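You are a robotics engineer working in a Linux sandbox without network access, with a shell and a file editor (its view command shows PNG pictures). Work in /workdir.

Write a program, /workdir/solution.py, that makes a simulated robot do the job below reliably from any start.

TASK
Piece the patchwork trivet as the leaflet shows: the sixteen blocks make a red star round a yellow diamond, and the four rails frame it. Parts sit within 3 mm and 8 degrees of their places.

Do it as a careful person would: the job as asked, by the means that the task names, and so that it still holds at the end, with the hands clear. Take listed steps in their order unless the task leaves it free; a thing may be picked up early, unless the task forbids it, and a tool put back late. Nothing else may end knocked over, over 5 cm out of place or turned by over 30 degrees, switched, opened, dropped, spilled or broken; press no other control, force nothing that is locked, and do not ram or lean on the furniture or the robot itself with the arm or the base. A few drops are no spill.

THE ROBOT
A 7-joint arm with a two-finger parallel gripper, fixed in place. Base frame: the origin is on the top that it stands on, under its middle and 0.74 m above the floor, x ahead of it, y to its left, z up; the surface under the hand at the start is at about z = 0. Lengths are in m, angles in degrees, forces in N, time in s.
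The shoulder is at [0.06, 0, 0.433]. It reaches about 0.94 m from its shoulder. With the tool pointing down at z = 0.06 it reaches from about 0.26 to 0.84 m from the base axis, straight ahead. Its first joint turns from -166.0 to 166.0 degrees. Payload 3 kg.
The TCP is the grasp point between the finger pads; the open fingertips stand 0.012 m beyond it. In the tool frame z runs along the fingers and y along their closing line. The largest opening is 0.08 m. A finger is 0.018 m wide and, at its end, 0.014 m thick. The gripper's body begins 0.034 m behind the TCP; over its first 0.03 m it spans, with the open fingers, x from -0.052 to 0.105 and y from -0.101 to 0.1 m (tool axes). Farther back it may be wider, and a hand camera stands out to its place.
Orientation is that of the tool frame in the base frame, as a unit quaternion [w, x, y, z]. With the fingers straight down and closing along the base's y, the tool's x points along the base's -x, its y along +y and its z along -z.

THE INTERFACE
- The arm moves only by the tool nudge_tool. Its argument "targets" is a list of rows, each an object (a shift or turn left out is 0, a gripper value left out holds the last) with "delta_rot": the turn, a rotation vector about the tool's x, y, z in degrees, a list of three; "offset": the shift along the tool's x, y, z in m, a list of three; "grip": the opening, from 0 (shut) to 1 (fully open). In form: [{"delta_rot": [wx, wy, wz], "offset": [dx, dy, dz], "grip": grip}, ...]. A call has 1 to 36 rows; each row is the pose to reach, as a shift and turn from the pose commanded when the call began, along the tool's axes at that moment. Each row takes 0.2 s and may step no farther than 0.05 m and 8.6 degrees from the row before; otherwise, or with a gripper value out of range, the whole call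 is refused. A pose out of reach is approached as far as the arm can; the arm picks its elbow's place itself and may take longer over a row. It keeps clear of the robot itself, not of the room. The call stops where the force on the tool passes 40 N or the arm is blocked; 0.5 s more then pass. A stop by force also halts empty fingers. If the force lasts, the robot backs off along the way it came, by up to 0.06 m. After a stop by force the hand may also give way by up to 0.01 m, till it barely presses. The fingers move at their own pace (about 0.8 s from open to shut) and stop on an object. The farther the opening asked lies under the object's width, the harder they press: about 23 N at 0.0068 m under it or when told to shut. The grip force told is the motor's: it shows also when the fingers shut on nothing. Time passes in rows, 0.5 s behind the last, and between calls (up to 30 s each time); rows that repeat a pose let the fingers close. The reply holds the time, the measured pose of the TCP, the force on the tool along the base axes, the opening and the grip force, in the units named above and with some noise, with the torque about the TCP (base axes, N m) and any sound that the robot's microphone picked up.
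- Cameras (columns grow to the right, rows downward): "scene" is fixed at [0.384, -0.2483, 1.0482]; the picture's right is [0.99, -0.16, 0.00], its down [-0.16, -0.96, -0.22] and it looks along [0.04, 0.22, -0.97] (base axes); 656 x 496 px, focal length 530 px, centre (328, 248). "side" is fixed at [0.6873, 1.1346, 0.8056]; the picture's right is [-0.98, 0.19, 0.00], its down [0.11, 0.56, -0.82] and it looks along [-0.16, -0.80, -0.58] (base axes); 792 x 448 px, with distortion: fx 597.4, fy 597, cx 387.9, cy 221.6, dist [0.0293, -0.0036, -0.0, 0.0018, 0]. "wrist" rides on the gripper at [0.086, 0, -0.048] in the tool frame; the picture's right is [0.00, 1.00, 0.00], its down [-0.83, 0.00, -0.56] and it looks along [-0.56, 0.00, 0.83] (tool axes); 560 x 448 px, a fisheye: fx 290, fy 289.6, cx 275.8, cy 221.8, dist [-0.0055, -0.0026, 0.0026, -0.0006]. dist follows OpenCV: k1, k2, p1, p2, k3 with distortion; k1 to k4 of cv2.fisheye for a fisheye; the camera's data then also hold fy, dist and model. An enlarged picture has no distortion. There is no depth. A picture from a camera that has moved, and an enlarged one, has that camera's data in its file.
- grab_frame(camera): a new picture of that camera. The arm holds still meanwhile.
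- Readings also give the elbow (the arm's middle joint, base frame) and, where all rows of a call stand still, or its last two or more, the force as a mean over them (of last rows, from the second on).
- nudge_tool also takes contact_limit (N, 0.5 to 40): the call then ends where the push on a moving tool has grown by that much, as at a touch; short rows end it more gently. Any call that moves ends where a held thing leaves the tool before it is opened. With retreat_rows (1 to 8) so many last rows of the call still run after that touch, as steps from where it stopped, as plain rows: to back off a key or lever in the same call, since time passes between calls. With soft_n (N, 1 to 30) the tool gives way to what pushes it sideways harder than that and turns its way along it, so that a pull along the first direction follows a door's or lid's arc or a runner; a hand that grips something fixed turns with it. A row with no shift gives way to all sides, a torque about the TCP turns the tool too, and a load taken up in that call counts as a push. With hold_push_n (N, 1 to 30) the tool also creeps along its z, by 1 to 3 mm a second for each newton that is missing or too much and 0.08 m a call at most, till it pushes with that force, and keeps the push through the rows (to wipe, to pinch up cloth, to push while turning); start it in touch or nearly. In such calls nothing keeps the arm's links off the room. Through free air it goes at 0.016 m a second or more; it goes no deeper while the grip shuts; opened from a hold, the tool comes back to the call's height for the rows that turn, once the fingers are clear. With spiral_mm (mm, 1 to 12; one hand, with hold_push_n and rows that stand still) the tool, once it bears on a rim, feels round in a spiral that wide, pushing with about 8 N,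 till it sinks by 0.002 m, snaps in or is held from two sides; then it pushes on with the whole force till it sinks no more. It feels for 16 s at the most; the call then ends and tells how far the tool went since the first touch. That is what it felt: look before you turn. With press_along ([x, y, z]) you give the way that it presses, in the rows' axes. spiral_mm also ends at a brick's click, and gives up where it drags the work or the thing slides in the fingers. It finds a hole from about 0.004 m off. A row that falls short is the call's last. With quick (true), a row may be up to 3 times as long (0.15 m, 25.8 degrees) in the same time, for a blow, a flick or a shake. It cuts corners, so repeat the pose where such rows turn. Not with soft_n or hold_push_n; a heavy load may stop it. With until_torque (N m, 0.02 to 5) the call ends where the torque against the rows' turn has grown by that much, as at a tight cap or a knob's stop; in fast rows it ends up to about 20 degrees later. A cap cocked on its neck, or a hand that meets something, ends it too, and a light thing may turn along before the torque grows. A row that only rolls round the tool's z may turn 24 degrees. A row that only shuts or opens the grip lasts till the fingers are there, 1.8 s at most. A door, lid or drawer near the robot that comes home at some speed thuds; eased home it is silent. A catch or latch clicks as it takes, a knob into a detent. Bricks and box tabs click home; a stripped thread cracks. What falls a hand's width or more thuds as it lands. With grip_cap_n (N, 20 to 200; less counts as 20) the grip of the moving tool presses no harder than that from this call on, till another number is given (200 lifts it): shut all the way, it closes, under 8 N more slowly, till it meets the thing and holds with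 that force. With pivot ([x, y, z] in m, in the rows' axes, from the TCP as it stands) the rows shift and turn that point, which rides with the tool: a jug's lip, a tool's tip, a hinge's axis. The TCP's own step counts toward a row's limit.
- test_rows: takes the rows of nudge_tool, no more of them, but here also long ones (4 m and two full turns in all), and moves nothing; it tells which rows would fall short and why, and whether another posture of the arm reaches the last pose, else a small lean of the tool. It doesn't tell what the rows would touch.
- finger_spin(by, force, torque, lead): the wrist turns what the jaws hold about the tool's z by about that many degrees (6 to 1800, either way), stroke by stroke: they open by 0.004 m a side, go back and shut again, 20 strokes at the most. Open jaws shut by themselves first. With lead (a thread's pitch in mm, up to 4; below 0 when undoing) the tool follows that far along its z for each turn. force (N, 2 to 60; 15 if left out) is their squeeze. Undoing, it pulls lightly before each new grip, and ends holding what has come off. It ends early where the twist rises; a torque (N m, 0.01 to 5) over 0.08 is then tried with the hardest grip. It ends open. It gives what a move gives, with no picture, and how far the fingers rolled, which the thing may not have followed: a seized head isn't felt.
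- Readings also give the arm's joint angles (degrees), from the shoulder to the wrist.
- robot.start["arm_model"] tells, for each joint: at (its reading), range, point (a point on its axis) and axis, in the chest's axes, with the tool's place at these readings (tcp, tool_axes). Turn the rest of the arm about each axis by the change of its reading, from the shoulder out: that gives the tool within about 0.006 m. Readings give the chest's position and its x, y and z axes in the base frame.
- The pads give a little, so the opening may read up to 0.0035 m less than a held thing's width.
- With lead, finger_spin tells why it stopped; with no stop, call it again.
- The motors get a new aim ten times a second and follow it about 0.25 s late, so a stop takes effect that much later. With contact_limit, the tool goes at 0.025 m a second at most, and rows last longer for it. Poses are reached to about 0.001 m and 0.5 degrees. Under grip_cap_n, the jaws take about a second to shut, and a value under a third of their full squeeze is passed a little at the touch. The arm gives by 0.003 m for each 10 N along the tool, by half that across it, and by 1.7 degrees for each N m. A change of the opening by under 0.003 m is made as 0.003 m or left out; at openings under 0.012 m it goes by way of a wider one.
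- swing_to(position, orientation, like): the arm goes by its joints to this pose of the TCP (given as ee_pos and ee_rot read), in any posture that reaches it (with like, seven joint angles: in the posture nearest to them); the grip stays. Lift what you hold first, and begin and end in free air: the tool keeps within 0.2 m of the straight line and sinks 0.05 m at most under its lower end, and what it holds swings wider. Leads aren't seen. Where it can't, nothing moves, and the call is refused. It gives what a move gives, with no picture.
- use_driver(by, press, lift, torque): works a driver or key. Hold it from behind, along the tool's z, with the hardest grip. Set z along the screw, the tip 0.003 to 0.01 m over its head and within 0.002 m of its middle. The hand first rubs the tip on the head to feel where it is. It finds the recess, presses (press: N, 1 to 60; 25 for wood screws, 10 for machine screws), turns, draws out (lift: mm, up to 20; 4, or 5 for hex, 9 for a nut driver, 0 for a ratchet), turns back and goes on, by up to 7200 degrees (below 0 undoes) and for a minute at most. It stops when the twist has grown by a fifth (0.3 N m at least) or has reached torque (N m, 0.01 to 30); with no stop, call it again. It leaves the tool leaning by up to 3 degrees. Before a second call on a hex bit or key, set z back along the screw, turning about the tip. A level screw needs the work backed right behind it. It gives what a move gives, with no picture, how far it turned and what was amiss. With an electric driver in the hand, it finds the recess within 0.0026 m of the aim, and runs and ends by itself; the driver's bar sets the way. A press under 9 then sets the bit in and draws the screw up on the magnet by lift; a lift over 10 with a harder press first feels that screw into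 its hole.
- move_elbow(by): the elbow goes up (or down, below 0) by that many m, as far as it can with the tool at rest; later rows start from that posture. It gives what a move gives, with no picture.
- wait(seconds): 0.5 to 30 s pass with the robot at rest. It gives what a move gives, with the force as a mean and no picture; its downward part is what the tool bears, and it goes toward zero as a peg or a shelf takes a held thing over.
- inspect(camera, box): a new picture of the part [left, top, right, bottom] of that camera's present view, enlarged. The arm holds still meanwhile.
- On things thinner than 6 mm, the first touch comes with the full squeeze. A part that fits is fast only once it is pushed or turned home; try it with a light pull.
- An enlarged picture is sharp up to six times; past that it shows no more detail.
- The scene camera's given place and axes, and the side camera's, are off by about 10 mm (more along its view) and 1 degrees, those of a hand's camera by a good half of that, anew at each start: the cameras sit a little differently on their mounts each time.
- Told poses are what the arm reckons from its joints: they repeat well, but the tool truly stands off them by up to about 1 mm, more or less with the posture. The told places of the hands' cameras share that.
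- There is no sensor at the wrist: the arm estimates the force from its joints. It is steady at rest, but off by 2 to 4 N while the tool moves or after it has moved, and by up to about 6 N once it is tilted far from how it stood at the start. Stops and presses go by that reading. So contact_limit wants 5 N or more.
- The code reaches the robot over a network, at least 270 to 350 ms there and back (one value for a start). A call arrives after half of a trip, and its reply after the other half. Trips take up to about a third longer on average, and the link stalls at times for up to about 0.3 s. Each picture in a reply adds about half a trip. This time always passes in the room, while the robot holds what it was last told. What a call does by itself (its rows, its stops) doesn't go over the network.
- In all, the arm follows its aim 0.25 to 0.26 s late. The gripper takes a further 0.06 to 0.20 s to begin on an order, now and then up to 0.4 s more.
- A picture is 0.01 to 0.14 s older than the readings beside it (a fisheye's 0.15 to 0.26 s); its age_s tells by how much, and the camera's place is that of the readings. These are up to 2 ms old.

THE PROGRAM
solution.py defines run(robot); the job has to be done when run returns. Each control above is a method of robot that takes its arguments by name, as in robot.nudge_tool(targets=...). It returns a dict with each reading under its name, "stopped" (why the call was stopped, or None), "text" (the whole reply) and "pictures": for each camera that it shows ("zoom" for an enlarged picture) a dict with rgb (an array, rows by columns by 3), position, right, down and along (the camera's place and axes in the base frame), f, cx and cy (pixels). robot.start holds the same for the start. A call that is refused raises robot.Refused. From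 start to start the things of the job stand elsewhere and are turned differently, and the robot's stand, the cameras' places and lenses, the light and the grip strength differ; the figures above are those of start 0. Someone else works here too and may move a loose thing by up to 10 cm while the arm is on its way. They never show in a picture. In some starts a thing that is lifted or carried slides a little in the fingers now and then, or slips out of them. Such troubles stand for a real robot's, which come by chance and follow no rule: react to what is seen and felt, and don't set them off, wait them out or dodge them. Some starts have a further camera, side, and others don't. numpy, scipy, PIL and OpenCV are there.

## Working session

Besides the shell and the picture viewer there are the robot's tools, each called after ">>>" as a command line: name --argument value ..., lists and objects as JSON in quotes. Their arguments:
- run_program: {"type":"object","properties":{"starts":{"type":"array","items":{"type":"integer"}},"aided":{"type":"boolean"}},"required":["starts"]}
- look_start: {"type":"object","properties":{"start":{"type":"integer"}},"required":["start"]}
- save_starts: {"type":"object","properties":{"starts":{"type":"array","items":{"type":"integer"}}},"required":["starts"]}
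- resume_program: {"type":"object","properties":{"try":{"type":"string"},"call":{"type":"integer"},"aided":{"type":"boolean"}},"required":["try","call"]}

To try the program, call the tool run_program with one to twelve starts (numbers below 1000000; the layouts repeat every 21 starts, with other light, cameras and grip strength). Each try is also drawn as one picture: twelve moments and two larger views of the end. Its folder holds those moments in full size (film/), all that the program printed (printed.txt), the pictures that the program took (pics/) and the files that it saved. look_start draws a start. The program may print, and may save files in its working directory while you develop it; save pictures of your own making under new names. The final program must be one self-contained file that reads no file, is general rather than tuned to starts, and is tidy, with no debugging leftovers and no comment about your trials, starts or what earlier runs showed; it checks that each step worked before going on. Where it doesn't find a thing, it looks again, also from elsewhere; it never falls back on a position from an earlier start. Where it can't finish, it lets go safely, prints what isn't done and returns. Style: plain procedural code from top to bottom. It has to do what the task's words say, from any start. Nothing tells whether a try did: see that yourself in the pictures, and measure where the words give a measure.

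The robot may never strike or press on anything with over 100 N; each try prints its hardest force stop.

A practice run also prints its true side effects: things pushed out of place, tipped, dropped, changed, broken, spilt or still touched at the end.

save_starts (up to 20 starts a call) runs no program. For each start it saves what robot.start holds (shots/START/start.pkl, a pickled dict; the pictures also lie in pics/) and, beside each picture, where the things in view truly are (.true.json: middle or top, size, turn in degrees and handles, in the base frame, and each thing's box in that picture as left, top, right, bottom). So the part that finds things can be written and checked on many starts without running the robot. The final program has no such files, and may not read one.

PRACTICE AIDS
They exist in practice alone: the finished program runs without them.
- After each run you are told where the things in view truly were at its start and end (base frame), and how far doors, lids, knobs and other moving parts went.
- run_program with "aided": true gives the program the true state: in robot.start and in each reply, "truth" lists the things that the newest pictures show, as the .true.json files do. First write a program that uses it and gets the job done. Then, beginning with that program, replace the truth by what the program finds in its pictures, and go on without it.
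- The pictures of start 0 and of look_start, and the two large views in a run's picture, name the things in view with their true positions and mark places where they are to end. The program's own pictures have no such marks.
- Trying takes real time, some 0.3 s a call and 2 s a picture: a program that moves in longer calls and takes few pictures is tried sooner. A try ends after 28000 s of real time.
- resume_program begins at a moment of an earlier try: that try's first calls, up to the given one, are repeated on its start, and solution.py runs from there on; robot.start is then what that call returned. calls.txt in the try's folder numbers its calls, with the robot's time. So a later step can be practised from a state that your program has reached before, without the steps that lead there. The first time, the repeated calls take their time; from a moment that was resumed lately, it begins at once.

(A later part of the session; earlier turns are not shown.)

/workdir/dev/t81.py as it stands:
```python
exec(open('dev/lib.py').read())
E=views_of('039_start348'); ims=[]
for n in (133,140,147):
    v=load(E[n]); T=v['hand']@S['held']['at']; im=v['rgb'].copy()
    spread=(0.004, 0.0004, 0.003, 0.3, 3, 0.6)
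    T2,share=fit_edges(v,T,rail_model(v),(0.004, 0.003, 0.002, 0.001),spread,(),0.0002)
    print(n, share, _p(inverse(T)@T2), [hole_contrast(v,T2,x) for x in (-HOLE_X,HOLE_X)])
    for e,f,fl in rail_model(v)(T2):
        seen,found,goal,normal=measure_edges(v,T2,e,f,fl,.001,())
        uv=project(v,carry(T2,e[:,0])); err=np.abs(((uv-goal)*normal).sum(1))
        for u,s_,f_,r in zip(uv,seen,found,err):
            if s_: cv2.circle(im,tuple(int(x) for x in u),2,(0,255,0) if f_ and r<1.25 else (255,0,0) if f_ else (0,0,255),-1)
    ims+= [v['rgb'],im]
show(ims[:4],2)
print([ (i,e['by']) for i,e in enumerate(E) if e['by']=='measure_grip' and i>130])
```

```bash
cd /workdir && cat src/a_head.py src/b_cam.py
```

```text
"""Piece the patchwork trivet: sixteen blocks row by row, then the four rails.

Everything is measured with the hand camera. Poses are 4x4 matrices in the base frame.
"""
import itertools

import cv2
import numpy as np
from scipy import ndimage
from scipy.optimize import least_squares
from scipy.spatial.transform import Rotation

# The kit, in metres. A part's frame is at the middle of its top face, z up; the
# coloured corner of a block (red or blue) lies towards (+x, +y). A block that lies
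# upside down shows bare wood with a hole and is "blank"; one that leans is "tumbled".
UNNAMED = ("blank", "tumbled")
BOARD_HALF, BOARD_THICK = 0.1148, 0.011
PITCH = 0.046
BLOCK_HALF, BLOCK_THICK, BLOCK_CHAMFER = 0.0225, 0.014, 0.0015
PAINT_HALF, SOCKET_RADIUS = 0.0217, 0.0045
RAIL_HALF, RAIL_THICK = (0.103, 0.011), 0.014
RAIL_SEAT, HOLE_X, HOLE_RADIUS = (-0.0112, 0.1037), 0.075, 0.0043
MAT_THICK = 0.008
PEG_GRIP = 0.051  # across the two tall pegs at a corner
SHORT_PEG, TALL_PEG = (0.0042, 0.0062, 0.002), (0.0037, 0.0162, 0.0015)  # radius, height, chamfer

# The robot.
SHOULDER = np.array([0.06, 0.0, 0.433])
TIP, FULL_OPEN = 0.012, 0.08
CAMERA_AT, CAMERA_LEAN = (0.086, 0.0, -0.048), 34.2
HAND_BOXES = (((-0.021, -0.102, -0.11), (0.021, 0.102, -0.035)), ((0.075, -0.015, -0.087), (0.108, 0.015, -0.047)),
              ((0.03, -0.007, -0.095), (0.07, 0.007, -0.066)), ((-0.053, -0.025, -0.085), (-0.027, 0.025, -0.045)))
PLATE = (-0.2, -0.135, 0.074), (0.155, 0.215, 0.103)  # the arm stands on it, and it overhangs the table
COLUMN_RADIUS, PEDESTAL_RADIUS = 0.075, 0.115

S = {}  # what is known so far: the latest readings, the parts, the map


class Slipped(RuntimeError):
    """The held part has left the fingers."""


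# ---------------------------------------------------------------- geometry

def pose(at=(0, 0, 0), turn=(0, 0, 0)):
    """A pose from a place and a rotation vector in degrees."""
    T = np.eye(4)
    T[:3, :3] = Rotation.from_rotvec(np.array(turn, float), degrees=True).as_matrix()
    T[:3, 3] = at
    return T


def spin(degrees):
    return pose(turn=(0, 0, degrees))


def inverse(T):
    return np.linalg.inv(T)


def raised(T, height):
    return pose((0, 0, height)) @ T


def carry(T, points):
    return np.asarray(points) @ T[:3, :3].T + T[:3, 3]


def carry_all(poses, points):
    """Points (P, 3) or (N, P, 3) carried by each of N poses."""
    return points @ poses[:, :3, :3].transpose(0, 2, 1) + poses[:, None, :3, 3]


def rotation_of(T):
    return Rotation.from_matrix(T[:3, :3]).as_rotvec(degrees=True)


def yaw_of(T):
    return np.degrees(np.arctan2(T[..., 1, 0], T[..., 0, 0]))


def tilt_of(T):
    return np.degrees(np.arccos(min(1.0, abs(T[2, 2]))))


def wrap(angle, period=360):
    return (angle + period / 2) % period - period / 2


def apart(A, B):
    """Level distance between two poses."""
    return np.linalg.norm(A[:2, 3] - B[:2, 3])


def azimuth(point):
    return np.degrees(np.arctan2(point[..., 1] - SHOULDER[1], point[..., 0] - SHOULDER[0]))


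def radius_of(point):
    return np.linalg.norm(point[..., :2] - SHOULDER[:2], axis=-1)


def hand_pose(at, yaw, lean=0.0):
    """Fingers down, the camera's side towards yaw, leaning about the closing line."""
    return pose(at, (0, 0, yaw)) @ pose(turn=(180, 0, 0)) @ pose(turn=(0, lean, 0))


def polar(radius, angle, z):
    return SHOULDER[0] + radius * np.cos(np.radians(angle)), radius * np.sin(np.radians(angle)), z


def camera_on_hand():
    return pose(CAMERA_AT, (0, -CAMERA_LEAN, 0)) @ spin(90)


def levelled(T, z):
    return pose((T[0, 3], T[1, 3], z), (0, 0, yaw_of(T)))


def like_turns(kind):
    """The turns after which a part looks the same."""
    return {"red": (0,), "blue": (0,), "rail": (0, 180)}.get(kind, (0, 90, 180, 270))


def half_size(kind):
    """Half length, half width and thickness of a part."""
    return (*RAIL_HALF, RAIL_THICK) if kind == "rail" else (BLOCK_HALF, BLOCK_HALF, BLOCK_THICK)


def box_of(kind, T):
    hx, hy, thick = half_size(kind)
    return T, np.array([-hx, -hy, -thick]), np.array([hx, hy, 0.0])


def box_points(low, high, step):
    """Points on a box's surface."""
    ticks = [np.linspace(a, b, int(np.ceil((b - a) / step - 1e-6)) + 1) for a, b in zip(low, high)]
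    grid = np.stack(np.meshgrid(*ticks), -1).reshape(-1, 3)
    return grid[(np.isclose(grid, low) | np.isclose(grid, high)).any(1)]


def box_distance(points, T, low, high):
    local = (points - T[:3, 3]) @ T[:3, :3]
    gap = np.maximum(low - local, local - high)
    return np.linalg.norm(np.maximum(gap, 0), axis=-1) + np.minimum(gap.max(-1), 0)


# ---------------------------------------------------------------- pictures

def make_view(picture, opening):
    told = np.eye(4)
    u, _, vt = np.linalg.svd(np.column_stack([picture[k] for k in ("right", "down", "along")]))
    told[:3, :3], told[:3, 3] = u @ vt, picture["position"]
    return {"rgb": np.ascontiguousarray(picture["rgb"]), "told": told, "opening": opening,
            "hand": told @ inverse(camera_on_hand()),
            "focal": np.array([picture["f"], picture.get("fy", picture["f"])]),
            "centre": np.array([picture["cx"], picture["cy"]]) - 0.5,
            "dist": picture["dist"] if picture.get("model") == "fisheye" else None}


def camera_of(view):
    """Where the camera truly was: its told pose, corrected by the measured mounting."""
    return view["told"] @ S["mount"]


def project(view, points):
    c = carry(inverse(camera_of(view)), points)
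    if view["dist"] is None:
        scale = 1 / np.maximum(c[..., 2], 1e-6)
    else:
        r = np.hypot(c[..., 0], c[..., 1]) + 1e-12
        t = np.arctan2(r, c[..., 2])
        k, t2 = view["dist"], np.minimum(t * t, 2.0)
        scale = t * (1 + t2 * (k[0] + t2 * (k[1] + t2 * (k[2] + t2 * k[3])))) / r
    return c[..., :2] * scale[..., None] * view["focal"] + view["centre"]


def finger_boxes(hand, opening):
    boxes = []
    for side in (-1, 1):
        for y0, y1, z0, z1 in ((0, 0.015, -0.009, TIP), (0.008, 0.024, -0.02, -0.004), (0.016, 0.034, -0.04, -0.014)):
            ys = sorted((side * (opening / 2 + y0), side * (opening / 2 + y1)))
            boxes.append((hand, np.array([-0.0095, ys[0], z0]), np.array([0.0095, ys[1], z1])))
    return boxes


def hidden(eye, points, boxes, margin):
    """Which points have one of the boxes between them and the eye."""
    out = np.zeros(points.shape[:-1], bool)
    for T, low, high in boxes:
        back = inverse(T)
        start = carry(back, eye)
        way = carry(back, points) - start
        way[np.abs(way) < 1e-9] = 1e-9
        a, b = (low - margin - start) / way, (high + margin - start) / way
        enter, leave = np.minimum(a, b).max(-1), np.maximum(a, b).min(-1)
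        out |= (enter < leave) & (enter < 1) & (leave > 0)
    return out


def usable_pixels(view):
    """The part of a picture that shows the room: not the hand, nor the lens's dark rim."""
    if "usable" not in view:
        rows, columns = view["rgb"].shape[:2]
        mask = np.zeros((rows, columns), np.uint8)
        mask[2:-2, 2:-2] = 1
        body = (view["hand"], np.array([-0.03, -0.1, -0.09]), np.array([0.03, 0.1, -0.033]))
        grid = np.stack(np.meshgrid([0, 1], np.linspace(0, 1, 9), [0, 1]), -1).reshape(-1, 3)
        for T, low, high in finger_boxes(view["hand"], view["opening"]) + [body]:
            margin = 0.001 if S.get("calibrated") else 0.007
            outline = project(view, carry(T, low - margin + grid * (high - low + 2 * margin)))
            cv2.fillConvexPoly(mask, cv2.convexHull(np.clip(outline, -2e4, 2e4).astype(np.int32)), 0)
        if view["dist"] is not None:
            v, u = np.ogrid[:rows, :columns]
            mask[np.hypot(u - view["centre"][0], v - view["centre"][1]) > 1.06 * view["focal"][0]] = 0
        view["usable"] = mask
    return view["usable"]


def sample(image, uv, how=cv2.INTER_LINEAR):
    uv = np.asarray(uv, np.float32)
    return cv2.remap(image, uv.reshape(-1, uv.shape[-2], 2), None, how)


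def plan_view(view, T, half, step):
    """The picture laid flat on the xy plane of T (columns along x, rows along y), and where it is valid."""
    n = int(round(half / step / 4))
    ticks = (np.arange(2 * n + 1) - n) * 4 * step
    x, y = np.meshgrid(ticks, ticks)
    coarse = project(view, carry(T, np.stack([x, y, 0 * x], -1))).astype(np.float32)
    fine = np.arange(8 * n + 1, dtype=np.float32) / 4
    uv = cv2.remap(np.clip(coarse, -1e4, 1e4), *np.meshgrid(fine, fine), cv2.INTER_LINEAR)
    shrink = step * view["focal"][0] / np.linalg.norm(camera_of(view)[:3, 3] - T[:3, 3])
    rgb = cv2.GaussianBlur(view["rgb"], (0, 0), shrink / 2) if shrink > 1.5 else view["rgb"]
    return sample(rgb, uv), sample(usable_pixels(view), uv, cv2.INTER_NEAREST) > 0


def plan_point(T, image, step, pixel):
    middle = (image.shape[0] - 1) / 2
    return carry(T, [(pixel[0] - middle) * step, (pixel[1] - middle) * step, 0.0])


def ratio(rgb, a, b):
    """How far channel a exceeds channel b, whatever the brightness."""
    rgb = np.asarray(rgb, np.float32)
    return (rgb[..., a] - rgb[..., b]) / (rgb[..., a] + rgb[..., b] + 12)


def colours_of(view):
    """The picture, weighted so that paint stands out against bare wood."""
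    return view["rgb"].astype(np.float32) * np.float32([0.6, 0.8, 1.2])


def lightness(rgb):
    return np.log(rgb[..., 0] + np.float32(12))


def is_green(rgb):
    return (ratio(rgb, 1, 0) > 0.06) & (ratio(rgb, 1, 2) > -0.03)


# ---------------------------------------------------------------- fitting a model's edges to a picture

def segment(a, b, inward, count, trim=0.1):
    """Points along a straight edge, each with its direction and the way into the plain side."""
    t = np.linspace(trim, 1 - trim, count)[:, None]
    a, b = np.array(a, float), np.array(b, float)
    return np.stack(np.broadcast_arrays(a + t * (b - a), (b - a) / np.linalg.norm(b - a), np.array(inward, float)), 1)


def circle(x, radius):
    """Points round a hole on the x axis, in the same form."""
    angles = np.linspace(0, 2 * np.pi, 16, endpoint=False)
    out = np.column_stack([np.cos(angles), np.sin(angles), 0 * angles])
    return np.stack([out * radius + (x, 0, 0), np.cross(out, (0, 0, 1)), out], 1)


def turned(edges, degrees):
    return edges @ spin(degrees)[:3, :3].T


def measure_edges(view, T, edges, feature, floor, reach, boxes):
    """Walk from the plain side across each edge and find the first clear change of colour."""
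    points = carry(T, edges[:, 0])
    uv = project(view, points)
    along = project(view, points + 1e-4 * edges[:, 1] @ T[:3, :3].T) - uv
    inward = project(view, points + 1e-4 * edges[:, 2] @ T[:3, :3].T) - uv
    along /= np.linalg.norm(along, axis=1, keepdims=True) + 1e-12
    normal = along[:, ::-1] * (1, -1)
    stretch = (normal * inward).sum(1) / 1e-4
    normal *= -np.sign(stretch)[:, None]
    span = np.clip(np.abs(stretch) * reach, 3.5, 45)
    t = np.arange(-np.ceil(span.max()) - 1, np.ceil(span.max()) + 1.1, 0.5)
    lines = uv[:, None] + normal[:, None] * t[:, None]
    inside = np.abs(t) <= span[:, None]
    profile = sum(sample(feature, lines + along[:, None] * k).reshape(len(uv), len(t), -1) for k in (-2, -1, 0, 1, 2)) / 5
    slope = ndimage.gaussian_filter1d(profile, 1.5, axis=1, order=1) * 2
    slope = (np.linalg.norm(slope, axis=2) if slope.shape[2] > 1 else -slope[..., 0]) * inside
    peaks = (slope >= np.roll(slope, 1, 1)) & (slope > np.roll(slope, -1, 1))
    peaks &= slope > np.maximum(floor, 0.35 * slope.max(1, keepdims=True))
    k = np.clip(peaks.argmax(1), 1, len(t) - 2)
    a, b, c = (slope[np.arange(len(uv)), k + d] for d in (-1, 0, 1))
    offset = t[k] + 0.25 * (a - c) / np.minimum(a - 2 * b + c, -1e-9)
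    seen = (sample(usable_pixels(view), lines, cv2.INTER_NEAREST) > 0) | ~inside
    seen = seen.all(1) & ~hidden(camera_of(view)[:3, 3], points, boxes, 0.0007)
    return seen, peaks.any(1), uv + normal * offset[:, None], normal


def fit_edges(view, T, model, reaches, spread, boxes=(), slack=0.0002):
    """Refine pose T so that the model's edges meet the picture's.

    model(T) lists (edges, feature image, weakest slope); spread is how far T may be off
    (x, y, z, then turns). Returns the pose and the share of the visible edge points that fit to within slack.
    """
    first, spread, change = T, np.array(spread, float), np.zeros(6)
    for reach in reaches:
        groups = [(e[:, 0], *measure_edges(view, T, e, f, floor, reach, boxes)) for e, f, floor in model(T)]
        points, seen, found, goal, normal = (np.concatenate(column) for column in zip(*groups))
        use = seen & found
        if use.sum() < 12:
            return first, 0.0
        points, goal, normal = points[use], goal[use], normal[use]
        pixel = np.median(np.linalg.norm(carry(T, points) - camera_of(view)[:3, 3], axis=1)) / view["focal"][0]
        tolerance = max(0.5, 0.00008 / pixel)

        def misfit(x):
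            moved = first @ pose(x[:3] * spread[:3], x[3:] * spread[3:])
            return ((project(view, carry(moved, points)) - goal) * normal).sum(1)

        for softness in np.geomspace(max(tolerance, reach / pixel / 2), tolerance, 5):
            error = misfit(change)
            slopes = np.column_stack([misfit(change + 1e-3 * d) - error for d in np.eye(6)]) / 1e-3
            weight = 1 / (1 + (error / softness) ** 2) ** 2 / softness ** 2
            stiffness = slopes.T @ (slopes * weight[:, None]) + np.eye(6)
            change = change - np.linalg.solve(stiffness, slopes.T @ (weight * error) + change)
        T = first @ pose(change[:3] * spread[:3], change[3:] * spread[3:])
    return T, (np.abs(misfit(change)) < max(1.25, slack / pixel)).sum() / seen.sum()
```

```bash
cd /workdir && cat src/h_job.py
```

```text
# ---------------------------------------------------------------- picking

def grasp(turn, along, lean, depth):
    """A hand pose in a part's frame: the fingertips' lowest edge is depth under its top and along from its middle."""
    hand = hand_pose((0, 0, 0), 0, lean)
    edge = carry(hand, (-0.009 * np.clip(lean / 30, -1, 1), 0, TIP))
    return spin(turn) @ pose((along - edge[0], 0, -depth - tip_height(hand))) @ hand


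def fine_grasps(kind):
    """Shallow grasps, from which a part can be let down beside its neighbours: poses and costs, by turn and variant."""
    if kind == "rail":
        turns, shifts, depth = (0, 180), (0, 0.02, 0.04, 0.06), 0.007
    else:
        turns, shifts, depth = (0, 90, 180, 270), (0, -0.009, 0.009), 0.0055
    variants = [(along, lean) for along in shifts for lean in (0, -12, 12, 25, 40)]
    hands = [[grasp(turn, along, lean, depth + abs(lean) * 4e-5) for along, lean in variants] for turn in turns]
    return np.array(hands), np.array([[abs(along) / max(shifts) + abs(lean) / 8 for along, lean in variants]] * len(turns))


def coarse_grasps(kind):
    """Grasps at any lean, and for blocks at any turn, to bring a part out of an awkward place."""
    turns, shifts = ((0, 180), np.arange(-0.08, 0.09, 0.02)) if kind == "rail" else (range(0, 360, 15), (0, -0.007, 0.007, -0.014, 0.014))
    choices = [(turn, along, lean, depth) for turn in turns for along in shifts for lean in (0, -12, 15, 30, 40, 50, 57)
               for depth in (0.009, 0.006) if turn % 90 == 0 or abs(along) < 0.01]
    costs = [1.5 * (turn % 45 > 0) + 1.0 * (turn % 90 > 0) + 0.6 * abs(along) / max(shifts) + abs(lean) / 60 + 0.5 * (depth < 0.008)
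             for turn, along, lean, depth in choices]
    return np.array([grasp(*choice) for choice in choices]), np.array(costs)


def turning_grasps():
    """Grasps by a block's near end with the hand leaning far over, from which it can be stood on an edge."""
    return np.array([grasp(turn, -0.01, lean, 0.009) for lean in (50, 46) for turn in range(0, 360, 90)]), np.repeat([0, 1.5], 4)


def grip_widths(kind, hands):
    """How wide a part is along the closing line, for hand poses in its frame."""
    return 2 * np.abs(hands[:, :2, 1]) @ half_size(kind)[:2]


def plan_pick(part, grasps, costs):
    """The best way to take the part with one of the grasps, or None."""
    kind, at = part["kind"], part["at"]
    if tilt_of(at) < 2.5:
        at = levelled(at, at[2, 3])
    grasps, costs = grasps[np.isfinite(costs)], costs[np.isfinite(costs)]
    hands, widths = at @ grasps, grip_widths(kind, grasps)
    for opening in (widths, 2 * half_size(kind)[1]):  # as they shut, the fingers must not twist the seated blocks
        costs = np.where(low_distance(finger_points(hands, opening), seated_boxes(S["board"])).min(1) > 0, costs, np.inf)
    load = carry_all(inverse(grasps), part_points(kind, np.eye(4)))
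    outward = pose(np.array(polar(0.06, azimuth(at[:3, 3]), 0.038)) - (SHOULDER[0], 0, 0))
    hovers = ((0, raised(hands, 0.055)), (0.4, outward @ hands), (0.5, raised(hands, 0.025) @ pose((0, 0, -0.05))))
    best = None
    for (hover_cost, hover), (gap_cost, gap) in itertools.product(hovers, ((0, 0.012), (0.6, 0.006))):
        worth = np.flatnonzero(costs + hover_cost + gap_cost < (best["cost"] if best else np.inf))
        if not len(worth):
            continue
        ways = np.stack([hover, raised(hands, 0.022), hands], 1)[worth]
        awkward, joints = rate_ways(ways, widths[worth] + gap, load[worth], part)
        total = awkward + costs[worth] + hover_cost + gap_cost + detour(ways[:, 0], joints)
        k = total.argmin()
        if total[k] < (best["cost"] if best else np.inf):
            best = {"cost": total[k], "way": ways[k], "joints": joints[k], "at": at, "width": widths[worth[k]], "gap": gap}
    return best


def in_reach(way):
    return "would fall short" not in S["robot"].test_rows(targets=rows_through(way, 0.02))


def look_at_part(part):
    """Measure the part and its neighbours from close by. Returns whether it is where it was thought to be."""
    kind, point = part["kind"], part["at"][:3, 3]
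    view = look(point, 0.13 if kind == "rail" else 0.075)
    sightings = find_parts(view, point, 0.09)
    own = [seen for seen in sightings if seen["kind"] == kind and apart(seen["at"], part["at"]) < 0.018]
    own = own[0] if own else measure_part(view, kind, part["at"])
    remember(sightings)
    if own:
        part.update(own)
    return bool(own)


def look_again_for(part):
    forget(part)
    search_near(part["at"][:3, 3], part["kind"])


def hover_over(part, grasps, costs):
    """Bring the shut fingers above the part and measure it from there. Returns the plan for taking it, or None."""
    if S["opening"] > 0.003:
        set_grip(0)
    looked = False
    for attempt in range(5):
        plan = plan_pick(part, grasps, costs)
        if plan is None:
            return None
        if looked and nearly_at(plan["way"][0]):
            if in_reach(plan["way"]):
                return plan
            S["shunned"].append(plan["way"][-1])
            continue
        S["shunned"].append(plan["way"][-1])
        if not nearly_at(plan["way"][0]):
            travel(plan["way"][0], plan["joints"])
        looked = has_fallen(part) or look_at_part(part)
        if not looked:  # the shut fingers may hide it
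            set_grip(plan["width"] + plan["gap"])
            looked = look_at_part(part)
            set_grip(0)
        if not looked:
            look_again_for(part)
            return None
        S["shunned"].pop()
    return None


def feel_top(part, plan):
    """Correct the part's pose by a touch on its top, as a picture tells its height too roughly. Returns whether it was felt."""
    hover, low, hand = plan["way"]
    depth = -tip_height(inverse(plan["at"]) @ hand)
    if move(hover, low, raised(hand, depth + 0.006)) or not feel(raised(hand, depth - 0.008)):
        return False
    part["at"] = along_sight(plan["at"], part["eye"], tip_height(inverse(plan["at"]) @ S["hand"]))
    move(part["at"] @ inverse(plan["at"]) @ raised(hand, depth + 0.004))
    return True


def close_on(part, plan):
    """Go down from above the part and grip it. Returns whether that worked."""
    in_hand = inverse(plan["way"][-1]) @ plan["at"]
    if not has_fallen(part) and not feel_top(part, plan):
        return False
    hand = part["at"] @ inverse(in_hand)
    set_grip(plan["width"] + plan["gap"])
    if has_fallen(part) and move(*plan["way"][:2], contact_limit=10):
        return False
    if feel(hand, step=0.003) and S["hand"][2, 3] > hand[2, 3] + 0.0015:
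        return False
    least = RAIL_THICK if part["kind"] == "rail" and has_fallen(part) else 2 * half_size(part["kind"])[1]
    if not grip_gently(least) or S["opening"] > plan["width"] + 0.003:
        set_grip(plan["width"] + plan["gap"])
        return False
    in_hand[[0, 2], 3] = (inverse(S["hand"]) @ part["at"])[[0, 2], 3]
    S["held"] = {"kind": part["kind"], "at": in_hand}
    forget(part)
    return True


def pick(part, grasps, costs):
    """Take the part with the best of the grasps. Returns whether the hand now holds it."""
    plan = hover_over(part, grasps, costs)
    if plan is None:
        return False
    hover, low, hand = plan["way"]
    taken = close_on(part, plan)
    stopped = move(raised(S["hand"], low[2, 3] - S["hand"][2, 3]), hover, step=0.012)
    if not stopped and not nearly_at(hover):
        stopped = move(hover, step=0.012)
    if stopped:
        raise RuntimeError(stopped)
    if not taken:
        S["shunned"].append(hand)
        find_board_again()
        look_again_for(part)
    return taken


def measure_grip():
    """Measure how the part sits in the fingers, as it may have slid. Returns whether it is fit to be seated so."""
    kind, in_hand = S["held"]["kind"], S["held"]["at"]
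    view = look(carry(S["hand"], (0.05 if kind == "rail" else 0.01, 0, 0.008)), 0.05)
    spread = (0.004, 0.0004, 0.003, 0.3, 3, 0.6) if abs(in_hand[1, 1]) > 0.7 else (0.0004, 0.004, 0.003, 3, 0.3, 0.6)
    best = 0.6, None
    for pitch in (0, -10, 10, -22, 22, -36, 36):
        for x, z in itertools.product((0, -0.006, 0.006, -0.012, 0.012), (0, 0.003)):
            guess = pose((x, 0, z + 0.01), (0, pitch, 0)) @ pose((0, 0, -0.01)) @ in_hand
            T, share = fit_part(view, kind, view["hand"] @ guess, (0.004, 0.003, 0.002, 0.001), spread, 0.0002, held=True)
            if share > best[0] + 0.02:
                best = share, inverse(view["hand"]) @ T
        if best[0] > 0.68:
            break
    if best[1] is None:
        return False
    at, rise = best[1], (inverse(best[1]) @ in_hand)[2, 3]
    if kind != "rail" and abs(rise) < 0.0012:  # it has not slid, and the touch told its height better than a picture does
        at = along_sight(at, np.array(CAMERA_AT), rise)
    S["held"]["at"] = at
    return tilt_of(at @ inverse(in_hand)) < 6 and tip_height(inverse(at)) < -0.0012


# ---------------------------------------------------------------- setting a part aside, to take it anew

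def mapped_surface(points):
    """For each set of points: the height under them if it is all flat and low (else nan), and that of its highest bump."""
    heights = S["heights"][map_cell(points)]
    least, low, middle, high, most = np.percentile(heights, (0, 10, 50, 90, 100), axis=-1)
    return np.where((least > -0.015) & (most < 0.016) & (high - low < 0.005), middle, np.nan), most - middle


def free_places(kind):
    """Poses on the table with room all round for a part, the handiest first, and their costs."""
    hx, hy, _ = half_size(kind)
    ticks = np.arange(-0.45, 0.46, 0.025)
    spots = np.stack(np.meshgrid(ticks, ticks, [0]), -1).reshape(-1, 3) + S["board"][:3, 3]
    spots = spots[(radius_of(spots) > 0.31) & (radius_of(spots) < 0.68)]
    places = np.array([pose(spot, (0, 0, turn)) for spot in spots for turn in range(0, 360, 30)])
    around = carry_all(places, box_points((-hx - 0.024, -hy - 0.024, 0), (hx + 0.024, hy + 0.024, 0), 0.012))
    room = np.minimum(low_distance(around, board_boxes(S["board"]) + loose_boxes()), tall_distance(around) - 0.05).min(1)
    places[:, 2, 3], bump = mapped_surface(around)
    costs = 4 * abs(radius_of(places[:, :3, 3]) - 0.45) + 300 * np.maximum(bump - 0.003, 0)
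    costs += sum(weight * np.linalg.norm(places[:, :2, 3] - T[:2, 3], axis=1) for weight, T in ((3, S["board"]), (2, S["hand"])))
    free = np.flatnonzero(np.isfinite(places[:, 2, 3]) & (room > 0.004))
    free = free[np.argsort(costs[free])[:500]]
    places, costs = places[free], costs[free]
    if kind in UNNAMED and len(places):  # it may have to be turned over from there
        hands = (raised(places, BLOCK_THICK)[:, None] @ turning_grasps()[0][:4]).reshape(-1, 4, 4)
        awkward = rate_ways(np.stack([raised(hands, 0.055), hands], 1), 2 * BLOCK_HALF + 0.012)[0]
        costs = costs + np.minimum(awkward.reshape(-1, 4).min(1), 8)
    return places, costs


def lower_till_touch():
    """Lower the held part until it rests on something."""
    lowest = carry(S["hand"], held_points())[:, 2].min()
    if not feel(raised(S["hand"], min(0.0, 0.014 - lowest)), step=0.005) and not feel(raised(S["hand"], -0.035), step=0.002):
        raise RuntimeError("the part could not be set down")


def lower_at_free_place(pitches, roll=0, then=()):
    """Rest the held part on a free place, rolled as given and pitched by the first of the angles that leaves the hand room.

    The hand must also have room at each of the poses in then, which are relative to where it ends.
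    """
    places, costs = free_places(S["held"]["kind"])
    for pitch in pitches if len(places) else ():
        hands = places @ pose(turn=(roll, 0, 0)) @ inverse(S["held"]["at"]) @ pose(turn=(0, -pitch, 0))
        points = carry_all(hands, held_points())
        hands[:, :3, 3] += places[:, :3, 3] - np.column_stack([points[..., :2].mean(1), points[..., 2].min(1)])
        ways = np.stack([raised(hands, 0.055), raised(hands, 0.02), hands] + [hands @ step for step in then], 1)
        awkward, joints = rate_ways(ways, S["opening"], held_points())
        best = (awkward + costs + np.abs(joints - S["joints"]).max(1) / 200).argmin()
        if np.isfinite(awkward[best]):
            travel(ways[best, 0], joints[best])
            lower_till_touch()
            return
    raise RuntimeError("there is no room to set the part down")


def release(gap=0.012):
    """Open the fingers a little. Returns where the part was."""
    at = S["hand"] @ S["held"]["at"]
    set_grip(S["opening"] + gap)
    S["held"] = None
    return at


def lay_flat():
    """Rest a rail that is held by its faces on one edge, leaning almost to its tipping point, and ease it over."""
    nudge = S["held"]["at"] @ pose((0, -0.022, 0.025)) @ inverse(S["held"]["at"])
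    lower_at_free_place((0, 5, -5), 25, [nudge])
    at = release(0.005)
    move(S["hand"] @ nudge, step=0.002, contact_limit=12)
    move(raised(S["hand"], 0.04))
    set_grip(0)
    search_near(at[:3, 3], "rail")


def set_aside(pitches=(0, 10, -10, 20, -20, 30, -30, 40, -40, 50, -50)):
    """Put the held part down where there is room on all sides, and see how it lies."""
    if holding_edgewise():
        return lay_flat()
    kind = S["held"]["kind"]
    lower_at_free_place(pitches)
    at = release()
    move(raised(S["hand"], 0.055))
    if kind in UNNAMED:
        set_grip(0)
        search_near(at[:3, 3], kind)
    else:
        top = part_points(kind, at)[:, 2].min() + half_size(kind)[2]
        S["parts"].append({"kind": kind, "at": levelled(at, top), "doubt": 1.0})


def turn_over():
    """Stand the held, upside-down block on an edge, grip it anew leaning the other way, and lay it down face up."""
    lower_at_free_place((88, 84, 80), then=[pose(turn=(0, lean, 0)) for lean in (25, 50, 70)])
    at = release()
    middle = carry(at, (0, 0, -BLOCK_THICK / 2))
    stopped = move(hand_pose(middle + (0, 0, 0.014), yaw_of(S["hand"]), 35), step=0.005, contact_limit=12)
    if stopped or not grip_gently(2 * BLOCK_HALF):
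        raise RuntimeError("the block did not stay on its edge")
    S["held"] = {"kind": "blank", "at": inverse(S["hand"]) @ at}
    move(raised(S["hand"], 0.045), step=0.012)
    set_aside((170, 160, 150, 140, 130))


def plan_drag(part):
    """A way on which the shut fingers, pressing on the part, can draw it to where it can be gripped, and its joint angles; or None."""
    kind, at = part["kind"], part["at"]
    shifts = np.array([carry(spin(yaw_of(at) + angle), (length, 0, 0))
                       for length in (0.025, 0.05, 0.1, 0.16, 0.22) for angle in range(0, 360, 30 if length < 0.08 else 10)])
    paths = part_points(kind, raised(at, 0.003)) + shifts[:, None, None] * np.linspace(0, 1, 12)[:, None, None] ** 2
    boxes = board_boxes(S["board"]) + loose_boxes(part)
    room = np.minimum.reduce([low_distance(paths, boxes), tall_distance(paths), stand_distance(paths)]).min(2)
    uphill = (S["heights"][map_cell(paths[:, -1])] > paths[..., 2].min() + 0.002).mean(1)
    costs = 20 * np.linalg.norm(shifts, axis=1) - 60 * np.minimum(room[:, -1], 0.025) + 6 * uphill
    costs += [2.5 * sum(apart(pose(shift) @ at, T) < 0.012 for T in S["drags"]) for shift in shifts]
    free = np.flatnonzero(room.min(1) > np.minimum(room[:, 0], 0.002) - 0.0015)
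    choices = list(itertools.product(range(0, 360, 90), (0, -0.004, 0.004), (0, 15, 30, 45)))
    for shift in shifts[free[np.argsort(costs[free])[:40]]]:
        ahead = 0.6 * half_size(kind)[0] * (shift @ at[:3, 0]) / np.linalg.norm(shift)
        hands = np.array([at @ pose((ahead, 0, 0)) @ grasp(*choice, 0) for choice in choices])
        ways = np.stack([raised(hands, 0.05)] + [pose(share * shift) @ hands for share in (0, 0.25, 0.5, 0.75, 1)], 1)
        awkward, joints = rate_ways(ways, 0.0, target=part)
        best = (awkward + [abs(along) * 100 + lean / 20 for _, along, lean in choices]).argmin()
        part["at"] = pose(shift) @ at
        grippable = np.isfinite(awkward[best]) and plan_pick(part, *coarse_grasps(kind))
        part["at"] = at
        if grippable:
            return ways[best, [0, 1, -1]], joints[best]
    return None


def drag_out(part):
    """Draw a part that the fingers cannot get round away from its neighbours. Returns whether there was a way."""
    plan = None if any(lies_at(seat, part) for seat in S["seats"]) else plan_drag(part)
    if plan is None:
        return False
    (hover, start, end), joints = plan
    shift = end @ inverse(start)
    S["drags"].append(shift @ part["at"])
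    set_grip(0)
    travel(hover, joints)
    if not feel(raised(start, 0.008), step=0.005) and feel(raised(start, -0.009)):
        pressing = raised(S["hand"], -0.002)
        move(pressing, shift @ pressing, step=0.008, contact_limit=22)
        part["at"] = pose((S["hand"] - pressing)[:3, 3] / 2) @ part["at"]
    move(raised(S["hand"], 0.05))
    find_board_again()
    look_again_for(part)
    return True


def move_out(part):
    """Take the part in any way that works and set it down in the open, face up if possible. Returns whether there was a way."""
    if sum(apart(part["at"], at) < 0.015 for at in S["moved"]) > 4:
        return False
    S["moved"].append(part["at"])
    if part["kind"] == "blank" and plan_pick(part, *turning_grasps()):
        if pick(part, *turning_grasps()):
            turn_over()
        return True
    grasps, costs = coarse_grasps(part["kind"])
    if not plan_pick(part, grasps, costs):
        return drag_out(part)
    if pick(part, grasps, costs):
        set_aside()
    return True
```

```bash
cd /workdir && cat src/i_seat.py
```

```text
# ---------------------------------------------------------------- room at a seat

def seating_ways(seat, board, grasps):
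    """For hand poses in the part's frame: the ways down to where the fingertips just clear the neighbours' tops."""
    ways = []
    for hand in board @ seat["at"] @ grasps:
        depth = board[2, 3] + seat["at"][2, 3] - tip_height(hand)
        ways.append([raised(hand, height) for height in (0.036, 0.022 if seat["kind"] == "rail" else 0.019, depth + 0.0008)])
    return np.array(ways)


def rate_seating(seat, board, grasps):
    load = carry_all(inverse(grasps), part_points(seat["kind"], np.eye(4)))
    return rate_ways(seating_ways(seat, board, grasps), grip_widths(seat["kind"], grasps) + 0.006, load, board=board)


def seating_costs(seat, board):
    """The fine grasps, each with what it costs to seat the part with it."""
    grasps, costs = fine_grasps(seat["kind"])
    costs = costs + rate_seating(seat, board, grasps.reshape(-1, 4, 4))[0].reshape(costs.shape)
    if len(like_turns(seat["kind"])) > 1:
        costs[:] = costs.min(0)
    return grasps.reshape(-1, 4, 4), costs.ravel()


def plan_slide(shift):
    """The best hand pose for drawing the board along by the two tall pegs at a corner, with its joint angles; or None."""
    pegs = [at for at, size in free_pegs() if size == TALL_PEG]
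    hands = [S["board"] @ hand_pose((*(a + b) / 2, TIP + 0.004), np.degrees(np.arctan2(*(a - b)[::-1])) + 90)
             for a, b in itertools.permutations(pegs, 2) if np.linalg.norm(a - b) < 0.05]
    if not hands:
        return None
    ways = np.stack([raised(hands, 0.04), hands], 1)
    awkward, joints = rate_ways(ways, PEG_GRIP + 0.01)
    awkward += rate_ways(pose(shift) @ ways, PEG_GRIP + 0.01, board=pose(shift) @ S["board"])[0]
    best = awkward.argmin()
    return (hands[best], joints[best]) if np.isfinite(awkward[best]) else None


def slide_board(shift, hand, joints):
    """Draw the board along and measure where it got to, as it may turn and lag behind the hand."""
    set_grip(PEG_GRIP + 0.01)
    travel(raised(hand, 0.04), joints)
    if not board_is_there(look()):
        return find_board_again()
    before = S["board"]
    settle_at(raised(hand, 0.018))
    if not feel(hand, step=0.003) and not set_grip(PEG_GRIP - 0.008) and abs(S["opening"] - PEG_GRIP) < 0.004:
        feel(pose(shift) @ S["hand"], 18, 0.004)
        S["board"] = pose((S["hand"] - hand)[:3, 3] * (1, 1, 0)) @ before
    set_grip(PEG_GRIP + 0.01)
    move(raised(S["hand"], 0.04))
    find_board_again()
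    S["slid"] = S["slid"] + (S["board"] - before)[:3, 3]


def make_room(needy):
    """Slide the board if that gives the hand more room at these seats. Returns whether it did.

    It goes over 45 mm in all only where nothing less will do.
    """
    def awkwardness(seat, board):
        return np.clip(seating_costs(seat, board)[1].min() - 2, 0, 20)

    needy = sorted(needy, key=lambda seat: -awkwardness(seat, S["board"]))
    rim = box_points((-BOARD_HALF, -BOARD_HALF, 0), (BOARD_HALF, BOARD_HALF, 0), 0.01)
    best = sum(awkwardness(seat, S["board"]) for seat in needy) - 1, None
    for length, angle in itertools.product((0.015, 0.025, 0.035, 0.044, 0.06, 0.08), range(0, 360, 15)):
        shift = carry(spin(yaw_of(S["board"]) + angle), (length, 0, 0)) - S["slid"]
        distance, points = np.linalg.norm(shift), carry(pose(shift) @ S["board"], rim)
        room = min(low_distance(points, loose_boxes()).min(), tall_distance(points).min() + 0.003, stand_distance(points).min())
        if distance < 0.005 or room < 0.002:
            continue
        new = np.abs(carry(inverse(S["board as mapped"]), points)[:, :2]).max(1) > BOARD_HALF + 0.02
        cost = 30 * distance + 10 * (length > 0.045) + min((S["heights"][map_cell(points[new])] > MAT_THICK * 0.75).sum() / 4, 3)
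        lagging = pose(shift * (1 - 0.003 / distance)) @ S["board"]
        for seat in needy:
            cost += awkwardness(seat, lagging) if cost < best[0] else np.inf
        if cost < best[0] and (plan := plan_slide(shift)):
            best = cost, (shift, *plan)
    if best[1]:
        slide_board(*best[1])
    return bool(best[1])


def room_at(seat):
    """The grasps with which the seat can be filled and their costs, after sliding the board where that is needed."""
    rails = [other for other in S["seats"] if other["kind"] == "rail" and not other["filled"] and other is not seat]
    while seat.setdefault("slides", 0) < 6:
        if all(seating_costs(other, S["board"])[1].min() < 4 for other in [seat] + rails * (seat["kind"] == "rail")):
            break
        seat["slides"] += 1
        if not make_room([seat] + rails):
            break
    return seating_costs(seat, S["board"])


# ---------------------------------------------------------------- choosing a part

def easiest(parts, grasps, costs, limit):
    """The part that is easiest to take, if any costs less than the limit."""
    best = None
    for part in parts:
        plan = plan_pick(part, grasps, costs)
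        if plan and plan["cost"] < limit:
            best, limit = part, plan["cost"] - 0.3
        if limit < 1:
            break
    return best


def clear_the_way():
    """Move a part that lies on the board, a fallen rail, or a part by the robot's stand that the growing trivet would wall in."""
    for part in sorted(S["parts"], key=lambda part: radius_of(part["at"][:3, 3])):
        cramped = radius_of(part["at"][:3, 3]) < 0.2 and part.get("tries", 0) < 2
        if cramped:
            part["tries"] = part.get("tries", 0) + 1
            grasps, costs = fine_grasps(part["kind"])
            cramped = not easiest([part], grasps.reshape(-1, 4, 4), costs.ravel(), 3)
        if (cramped or over_board(part["kind"], part["at"]) or part["kind"] == "rail" and has_fallen(part)) and move_out(part):
            return True
    return False


def fetch(seat):
    """Take a part for the seat. One that cannot be taken suitably is first moved to where it can."""
    kind = seat["kind"]
    grasps, costs = room_at(seat)
    if not np.isfinite(costs.min()):
        raise RuntimeError("the hand has no room at the seat")
    if not any_loose(kind):
        search_everywhere(kind)
    parts = sorted((part for part in S["parts"] if part["kind"] == kind), key=lambda part: apart(part["at"], S["board"]))
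    costs = np.where(costs < costs.min() + 2.6, costs - costs.min(), np.inf)
    part = easiest(parts, grasps, costs, 5)
    if part:
        pick(part, grasps, costs)
        return
    parts += [part for part in S["parts"] if part["kind"] in UNNAMED]
    crowd = [other for other in S["parts"] if any(0 < apart(other["at"], part["at"]) < 0.08 for part in parts)]
    if not any(move_out(part) for part in parts + crowd):
        for part in parts:
            forget(part)
        S["discount"] = min(S["discount"] + 0.004, 0.008)  # the map errs on the high side, and a grasp ends in a guarded move
        raise RuntimeError("no such part can be reached" if parts else "no such part is to be seen")


# ---------------------------------------------------------------- seating a part

def plan_seating(seat):
    """The best way to seat the part as it is held, and the joint angles at its start; None if there is none."""
    grasps = np.array([spin(turn) @ inverse(S["held"]["at"]) for turn in like_turns(seat["kind"])])
    awkward, joints = rate_seating(seat, S["board"], grasps)
    ways = seating_ways(seat, S["board"], grasps)
    best = (awkward + detour(ways[:, 0], joints)).argmin()
    return (ways[best], joints[best]) if np.isfinite(awkward[best]) else None


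def settle_at(hand):
    """Move to the pose and correct what is left over."""
    for attempt in range(4):
        stopped = move(hand)
        if stopped:
            raise RuntimeError(stopped)
        if apart(S["hand"], hand) < 0.0005 and abs(wrap(yaw_of(S["hand"]) - yaw_of(hand))) < 0.3:
            return


def sink_swaying(height, radius):
    """Let the hand down to this height in small circles, so that a part finds its pegs."""
    shares = np.linspace(0, 1, 36)[1:]
    sway = radius * np.interp(shares, (0, 0.1, 0.75, 0.95), (0, 1, 1, 0)) * np.exp(10j * np.pi * shares)
    drop = (height - S["hand"][2, 3]) * shares
    return move(*(pose(shift) @ S["hand"] for shift in zip(sway.real, sway.imag, drop)), contact_limit=12)


def slide_in(seat, low):
    """Let a block down just beside its seat and slide it up to its neighbours, which sets a twisted one straight.

    Returns whether something stopped it.
    """
    steps = [(other["at"] - seat["at"])[:3, 3] for other in S["seats"][:16] if other["filled"]]
    towards = sum((step for step in steps if np.linalg.norm(step) < 1.1 * PITCH), np.zeros(3))
    aside, over_peg = pose(-0.1 * S["board"][:3, :3] @ towards), raised(low, -0.011)
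    settle_at(aside @ low)
    return feel(aside @ over_peg, 8, 0.003) or feel(over_peg, 8)


def lower_onto_seat(seat):
    """Carry the part over its seat, measure both from there and let it down. Returns whether it got there."""
    looked, unmoved, misses = False, False, 0
    for attempt in range(10):
        plan = plan_seating(seat)
        if plan is None:
            return False
        (hover, low, deepest), joints = plan
        if not nearly_at(hover):
            travel(hover, joints)
            looked = False
        if not looked:
            if not measure_grip():
                return False
            looked = board_is_there(look()) or unmoved
            if not looked:
                before = S["board"]
                find_board_again()
                unmoved = np.allclose(carry(before, seat["at"][:3, 3]), carry(S["board"], seat["at"][:3, 3]), atol=0.001)
            continue
        settle_at(low)
        if seat["kind"] == "rail" or misses == 2:
            stopped = sink_swaying(deepest[2, 3], 0.0015)
        else:
            stopped = misses and slide_in(seat, low) or feel(raised(S["hand"], deepest[2, 3] - S["hand"][2, 3]), 8, 0.003)
        if not stopped or S["hand"][2, 3] < deepest[2, 3] + 0.001:
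            return True
        move(hover)
        looked, misses = False, misses + 1
        if misses == 3:
            break
    return False


def press_home(seat):
    """Press on the part with the shut fingers; the height of the touch tells whether it is seated.

    One that has caught on its peg or on a neighbour is rubbed round until it drops.
    """
    top = S["level"] + seat["at"][2, 3]
    set_grip(0)
    feel(raised(S["hand"], top + 0.005 - tip_height(S["hand"])), step=0.005)
    height = touch_down(top - 0.005, 9)
    for radius in (0.003, 0.005):
        if height is not None and top + 0.0015 < height < top + 0.009:
            sink_swaying(S["hand"][2, 3] - 0.002, radius)
            move(raised(S["hand"], 0.005))
            height = touch_down(top - 0.005, 9)
    move(raised(S["hand"], 0.05))
    return height is not None and abs(height - top) < 0.0015


def go_above(seat):
    """Bring the empty hand to where it can press on the seat's part alone. Returns whether it got there."""
    grasps, costs = seating_costs(seat, S["board"])
    return go_to_best(seating_ways(seat, S["board"], pose((0, 0.005 * (seat["kind"] == "rail"), 0)) @ grasps)[:, 0], costs)


def fell_into(seat):
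    """Sort out the parts that seem to lie on the board. Returns whether one lay over this seat and is now pressed home."""
    if any(over_board(part["kind"], part["at"]) for part in S["parts"]):
        find_board_again()
    for part in S["parts"]:
        if "eye" in part and is_seated(part):
            forget(part)
        elif lies_at(seat, part) and seat.setdefault("presses", 0) < 3:
            seat["presses"] += 1
            forget(part)  # it must not count as a thing in the hand's way
            if go_above(seat) and press_home(seat):
                return True
            look_again_for(part)
            break
    return False


def let_go(seat):
    """Let the part drop home. Returns whether it sits there."""
    set_grip(2 * half_size(seat["kind"])[1] + 0.007)
    S["held"] = None
    move(raised(S["hand"], 0.018))
    return press_home(seat)


def recover():
    """After trouble: get the hand up and empty, and look for a part that it has lost."""
    note(S["robot"].wait(seconds=0.5))
    if S["held"] and not holding():
        kind, S["held"] = S["held"]["kind"], None
        S["falls"].append(S["hand"][:3, 3])
        return search_near(S["falls"][-1], kind)
    rise_clear()
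    if S["held"]:
        measure_grip()
        set_aside()
        find_board_again()


def try_to_fill(seat):
    """One step towards filling the seat. Returns whether its part now sits there."""
    if fell_into(seat):
        return True
    if clear_the_way():
        return False
    above = part_points(seat["kind"], raised(S["board"] @ seat["at"], 0.01))
    for part in S["parts"]:
        if box_distance(above, *box_of(part["kind"], part["at"])).min() < -0.002:
            look_again_for(part)
            raise RuntimeError("a loose part lies in the way")
    fetch(seat)
    if not S["held"]:
        return False
    if holding_edgewise():
        lay_flat()
        return False
    if lower_onto_seat(seat) and let_go(seat):
        return True
    if S["held"]:
        set_aside()
    find_board_again()
    search_near((S["board"] @ seat["at"])[:3, 3], seat["kind"])
    return False


def fill(seat):
    """Bring a part to the seat, trying again after whatever goes wrong."""
    troubles, troubled = 0, False
    for attempt in range(24):
        try:
            if troubled or S["held"]:
                troubled = False
                recover()
            seat["filled"] = try_to_fill(seat)
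        except Exception as trouble:
            print(f"Trouble with a {seat['kind']} part: {trouble}")
            troubles, troubled = troubles + 1, True
        if seat["filled"] or troubles > 5:
            break
    S.update(shunned=[], moved=[], discount=0.0)


# ---------------------------------------------------------------- the job

def shows_part(view, seat):
    at = S["board"] @ seat["at"]
    if seat["kind"] == "rail":
        colour = colour_at(view, at, np.array([(x, 0, 0) for x in np.linspace(-0.06, 0.06, 9)]))
        return colour is not None and ratio(colour, 0, 1) > 0.03
    kind, seen = name_block(view, at)
    return kind == seat["kind"] and np.allclose(seen, at)


def check_trivet():
    """Look the trivet over, and feel where the pictures leave a doubt. A seat that fails counts as empty again."""
    doubtful, views = [seat for seat in S["seats"] if seat["filled"]], []
    for attempt in range(3):
        view = view_from_above(S["board"][:3, 3], 0.24, 0.16, views)
        if view is None or not board_is_there(view):
            find_board_again()
            continue
        views.append(view)
        doubtful = [seat for seat in doubtful if not shows_part(view, seat)]
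        if not doubtful:
            return
    for seat in doubtful:
        if go_above(seat):
            seat["filled"] = press_home(seat)


def fill_all(wanted):
    """Fill the seats in their order, and go over them again while the check finds one empty. Returns whether all are filled."""
    for attempt in range(3):
        for seat in wanted:
            if not seat["filled"]:
                fill(seat)
        if S["held"]:
            recover()
        check_trivet()
        if all(seat["filled"] for seat in wanted):
            return True
    return False


def withdraw():
    """Put down whatever is still held, and take the hand up."""
    loaded, S["held"] = S["held"] and holding(), None
    if loaded:
        feel(raised(S["hand"], 0.003 - tip_height(S["hand"])), step=0.004)
        set_grip(S["opening"] + 0.012)
    move(raised(S["hand"], max(0.0, 0.14 - S["hand"][2, 3])))


def run(robot):
    begin(robot)
    try:
        survey()
        if fill_all(S["seats"][:16]):
            fill_all(S["seats"])
    except Exception as trouble:
        print(f"Giving up: {trouble}")
    withdraw()
    missing = [f"{number} ({seat['kind']})" for number, seat in enumerate(S["seats"], 1) if not seat["filled"]]
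    print("Not done: no part at seats " + ", ".join(missing) if missing else "The trivet is pieced.")
```

```bash
cd /workdir && cat dev/lib.py; python dev/t81.py
```

```text
import pickle,time,sys,json,glob
sys.path.insert(0,'/workdir')
exec(''.join(open(f).read() for f in sorted(glob.glob('/workdir/src/[a-z]_*.py'))))
_upd=dict(discount=0.0)
_hr=hand_room
def hand_room(*a,**k):
    S.setdefault('discount',0.0); return _hr(*a,**k)
np.set_printoptions(precision=1,suppress=True,linewidth=200)
def _p(T): return '(%.1f %.1f %.1f y%.1f t%.1f)' % (*(T[:3, 3] * 1000), yaw_of(T), tilt_of(T))
def views_of(run):
    out=[]
    with open(glob.glob(f'/workdir/runs/{run}*/views.pkl')[0],'rb') as f:
        while True:
            try: e=pickle.load(f)
            except EOFError: return out
            out.append(e)
def load(e,state=True):
    v=dict(e['view']); v['rgb']=cv2.imdecode(v['rgb'],1)
    if state: S.update(e['state'])
    return v
def start(st):
    class R:
        start=pickle.load(open(f'/workdir/shots/{st%21}/start.pkl','rb'))
        Refused=KeyError
    begin(R)
def truth(st):
    T={}
    for f in glob.glob(f'/workdir/shots/{st%21}/pics/*.true.json'):
        for t in json.load(open(f))['things']: T[tuple(t['centre'])]=t
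    return list(T.values())
def dots(im,v,P,c=(0,255,0),r=1):
    for u in project(v,P):
        if np.abs(u).max()<5000: cv2.circle(im,(int(round(u[0]*8)),int(round(u[1]*8))),r*6,c,-1,cv2.LINE_AA,3)
def wire(im,v,T,low,high,c=(0,255,0)):
    P=box_points(low,high,.002); P=P[(np.isclose(P,low)|np.isclose(P,high)).sum(1)>1]
    dots(im,v,carry(T,P),c)
def show(ims,cols=3,name='a'):
    h=max(i.shape[0] for i in ims); w=max(i.shape[1] for i in ims)
    ims=[np.pad(i,((0,h-i.shape[0]),(0,w-i.shape[1]),(0,0))) for i in ims]+[np.zeros((h,w,3),np.uint8)]*(-len(ims)%cols)
    cv2.imwrite(f'/workdir/tmp/{name}.png',np.vstack([np.hstack(ims[i:i+cols]) for i in range(0,len(ims),cols)])[...,::-1])
133 0.5087719298245614 (-1.7 -0.1 0.5 y0.2 t0.5) [np.float32(0.0), np.float32(2.287691)]
140 0.5333333333333333 (-2.1 0.0 1.0 y0.0 t0.5) [np.float32(0.0), np.float32(2.2102087)]
147 0.5423728813559322 (-1.8 0.1 0.8 y-0.0 t0.7) [np.float32(0.0), np.float32(2.1676433)]
[(133, 'measure_grip'), (140, 'measure_grip'), (147, 'measure_grip'), (154, 'measure_grip'), (161, 'measure_grip'), (174, 'measure_grip'), (182, 'measure_grip'), (189, 'measure_grip'), (191, 'measure_grip'), (199, 'measure_grip'), (207, 'measure_grip'), (215, 'measure_grip'), (222, 'measure_grip'), (230, 'measure_grip'), (237, 'measure_grip'), (250, 'measure_grip'), (257, 'measure_grip'), (264, 'measure_grip'), (271, 'measure_grip'), (278, 'measure_grip'), (286, 'measure_grip'), (293, 'measure_grip'), (295, 'measure_grip'), (297, 'measure_grip'), (305, 'measure_grip'), (312, 'measure_grip'), (315, 'measure_grip'), (318, 'measure_grip'), (320, 'measure_grip'), (325, 'measure_grip')]
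```

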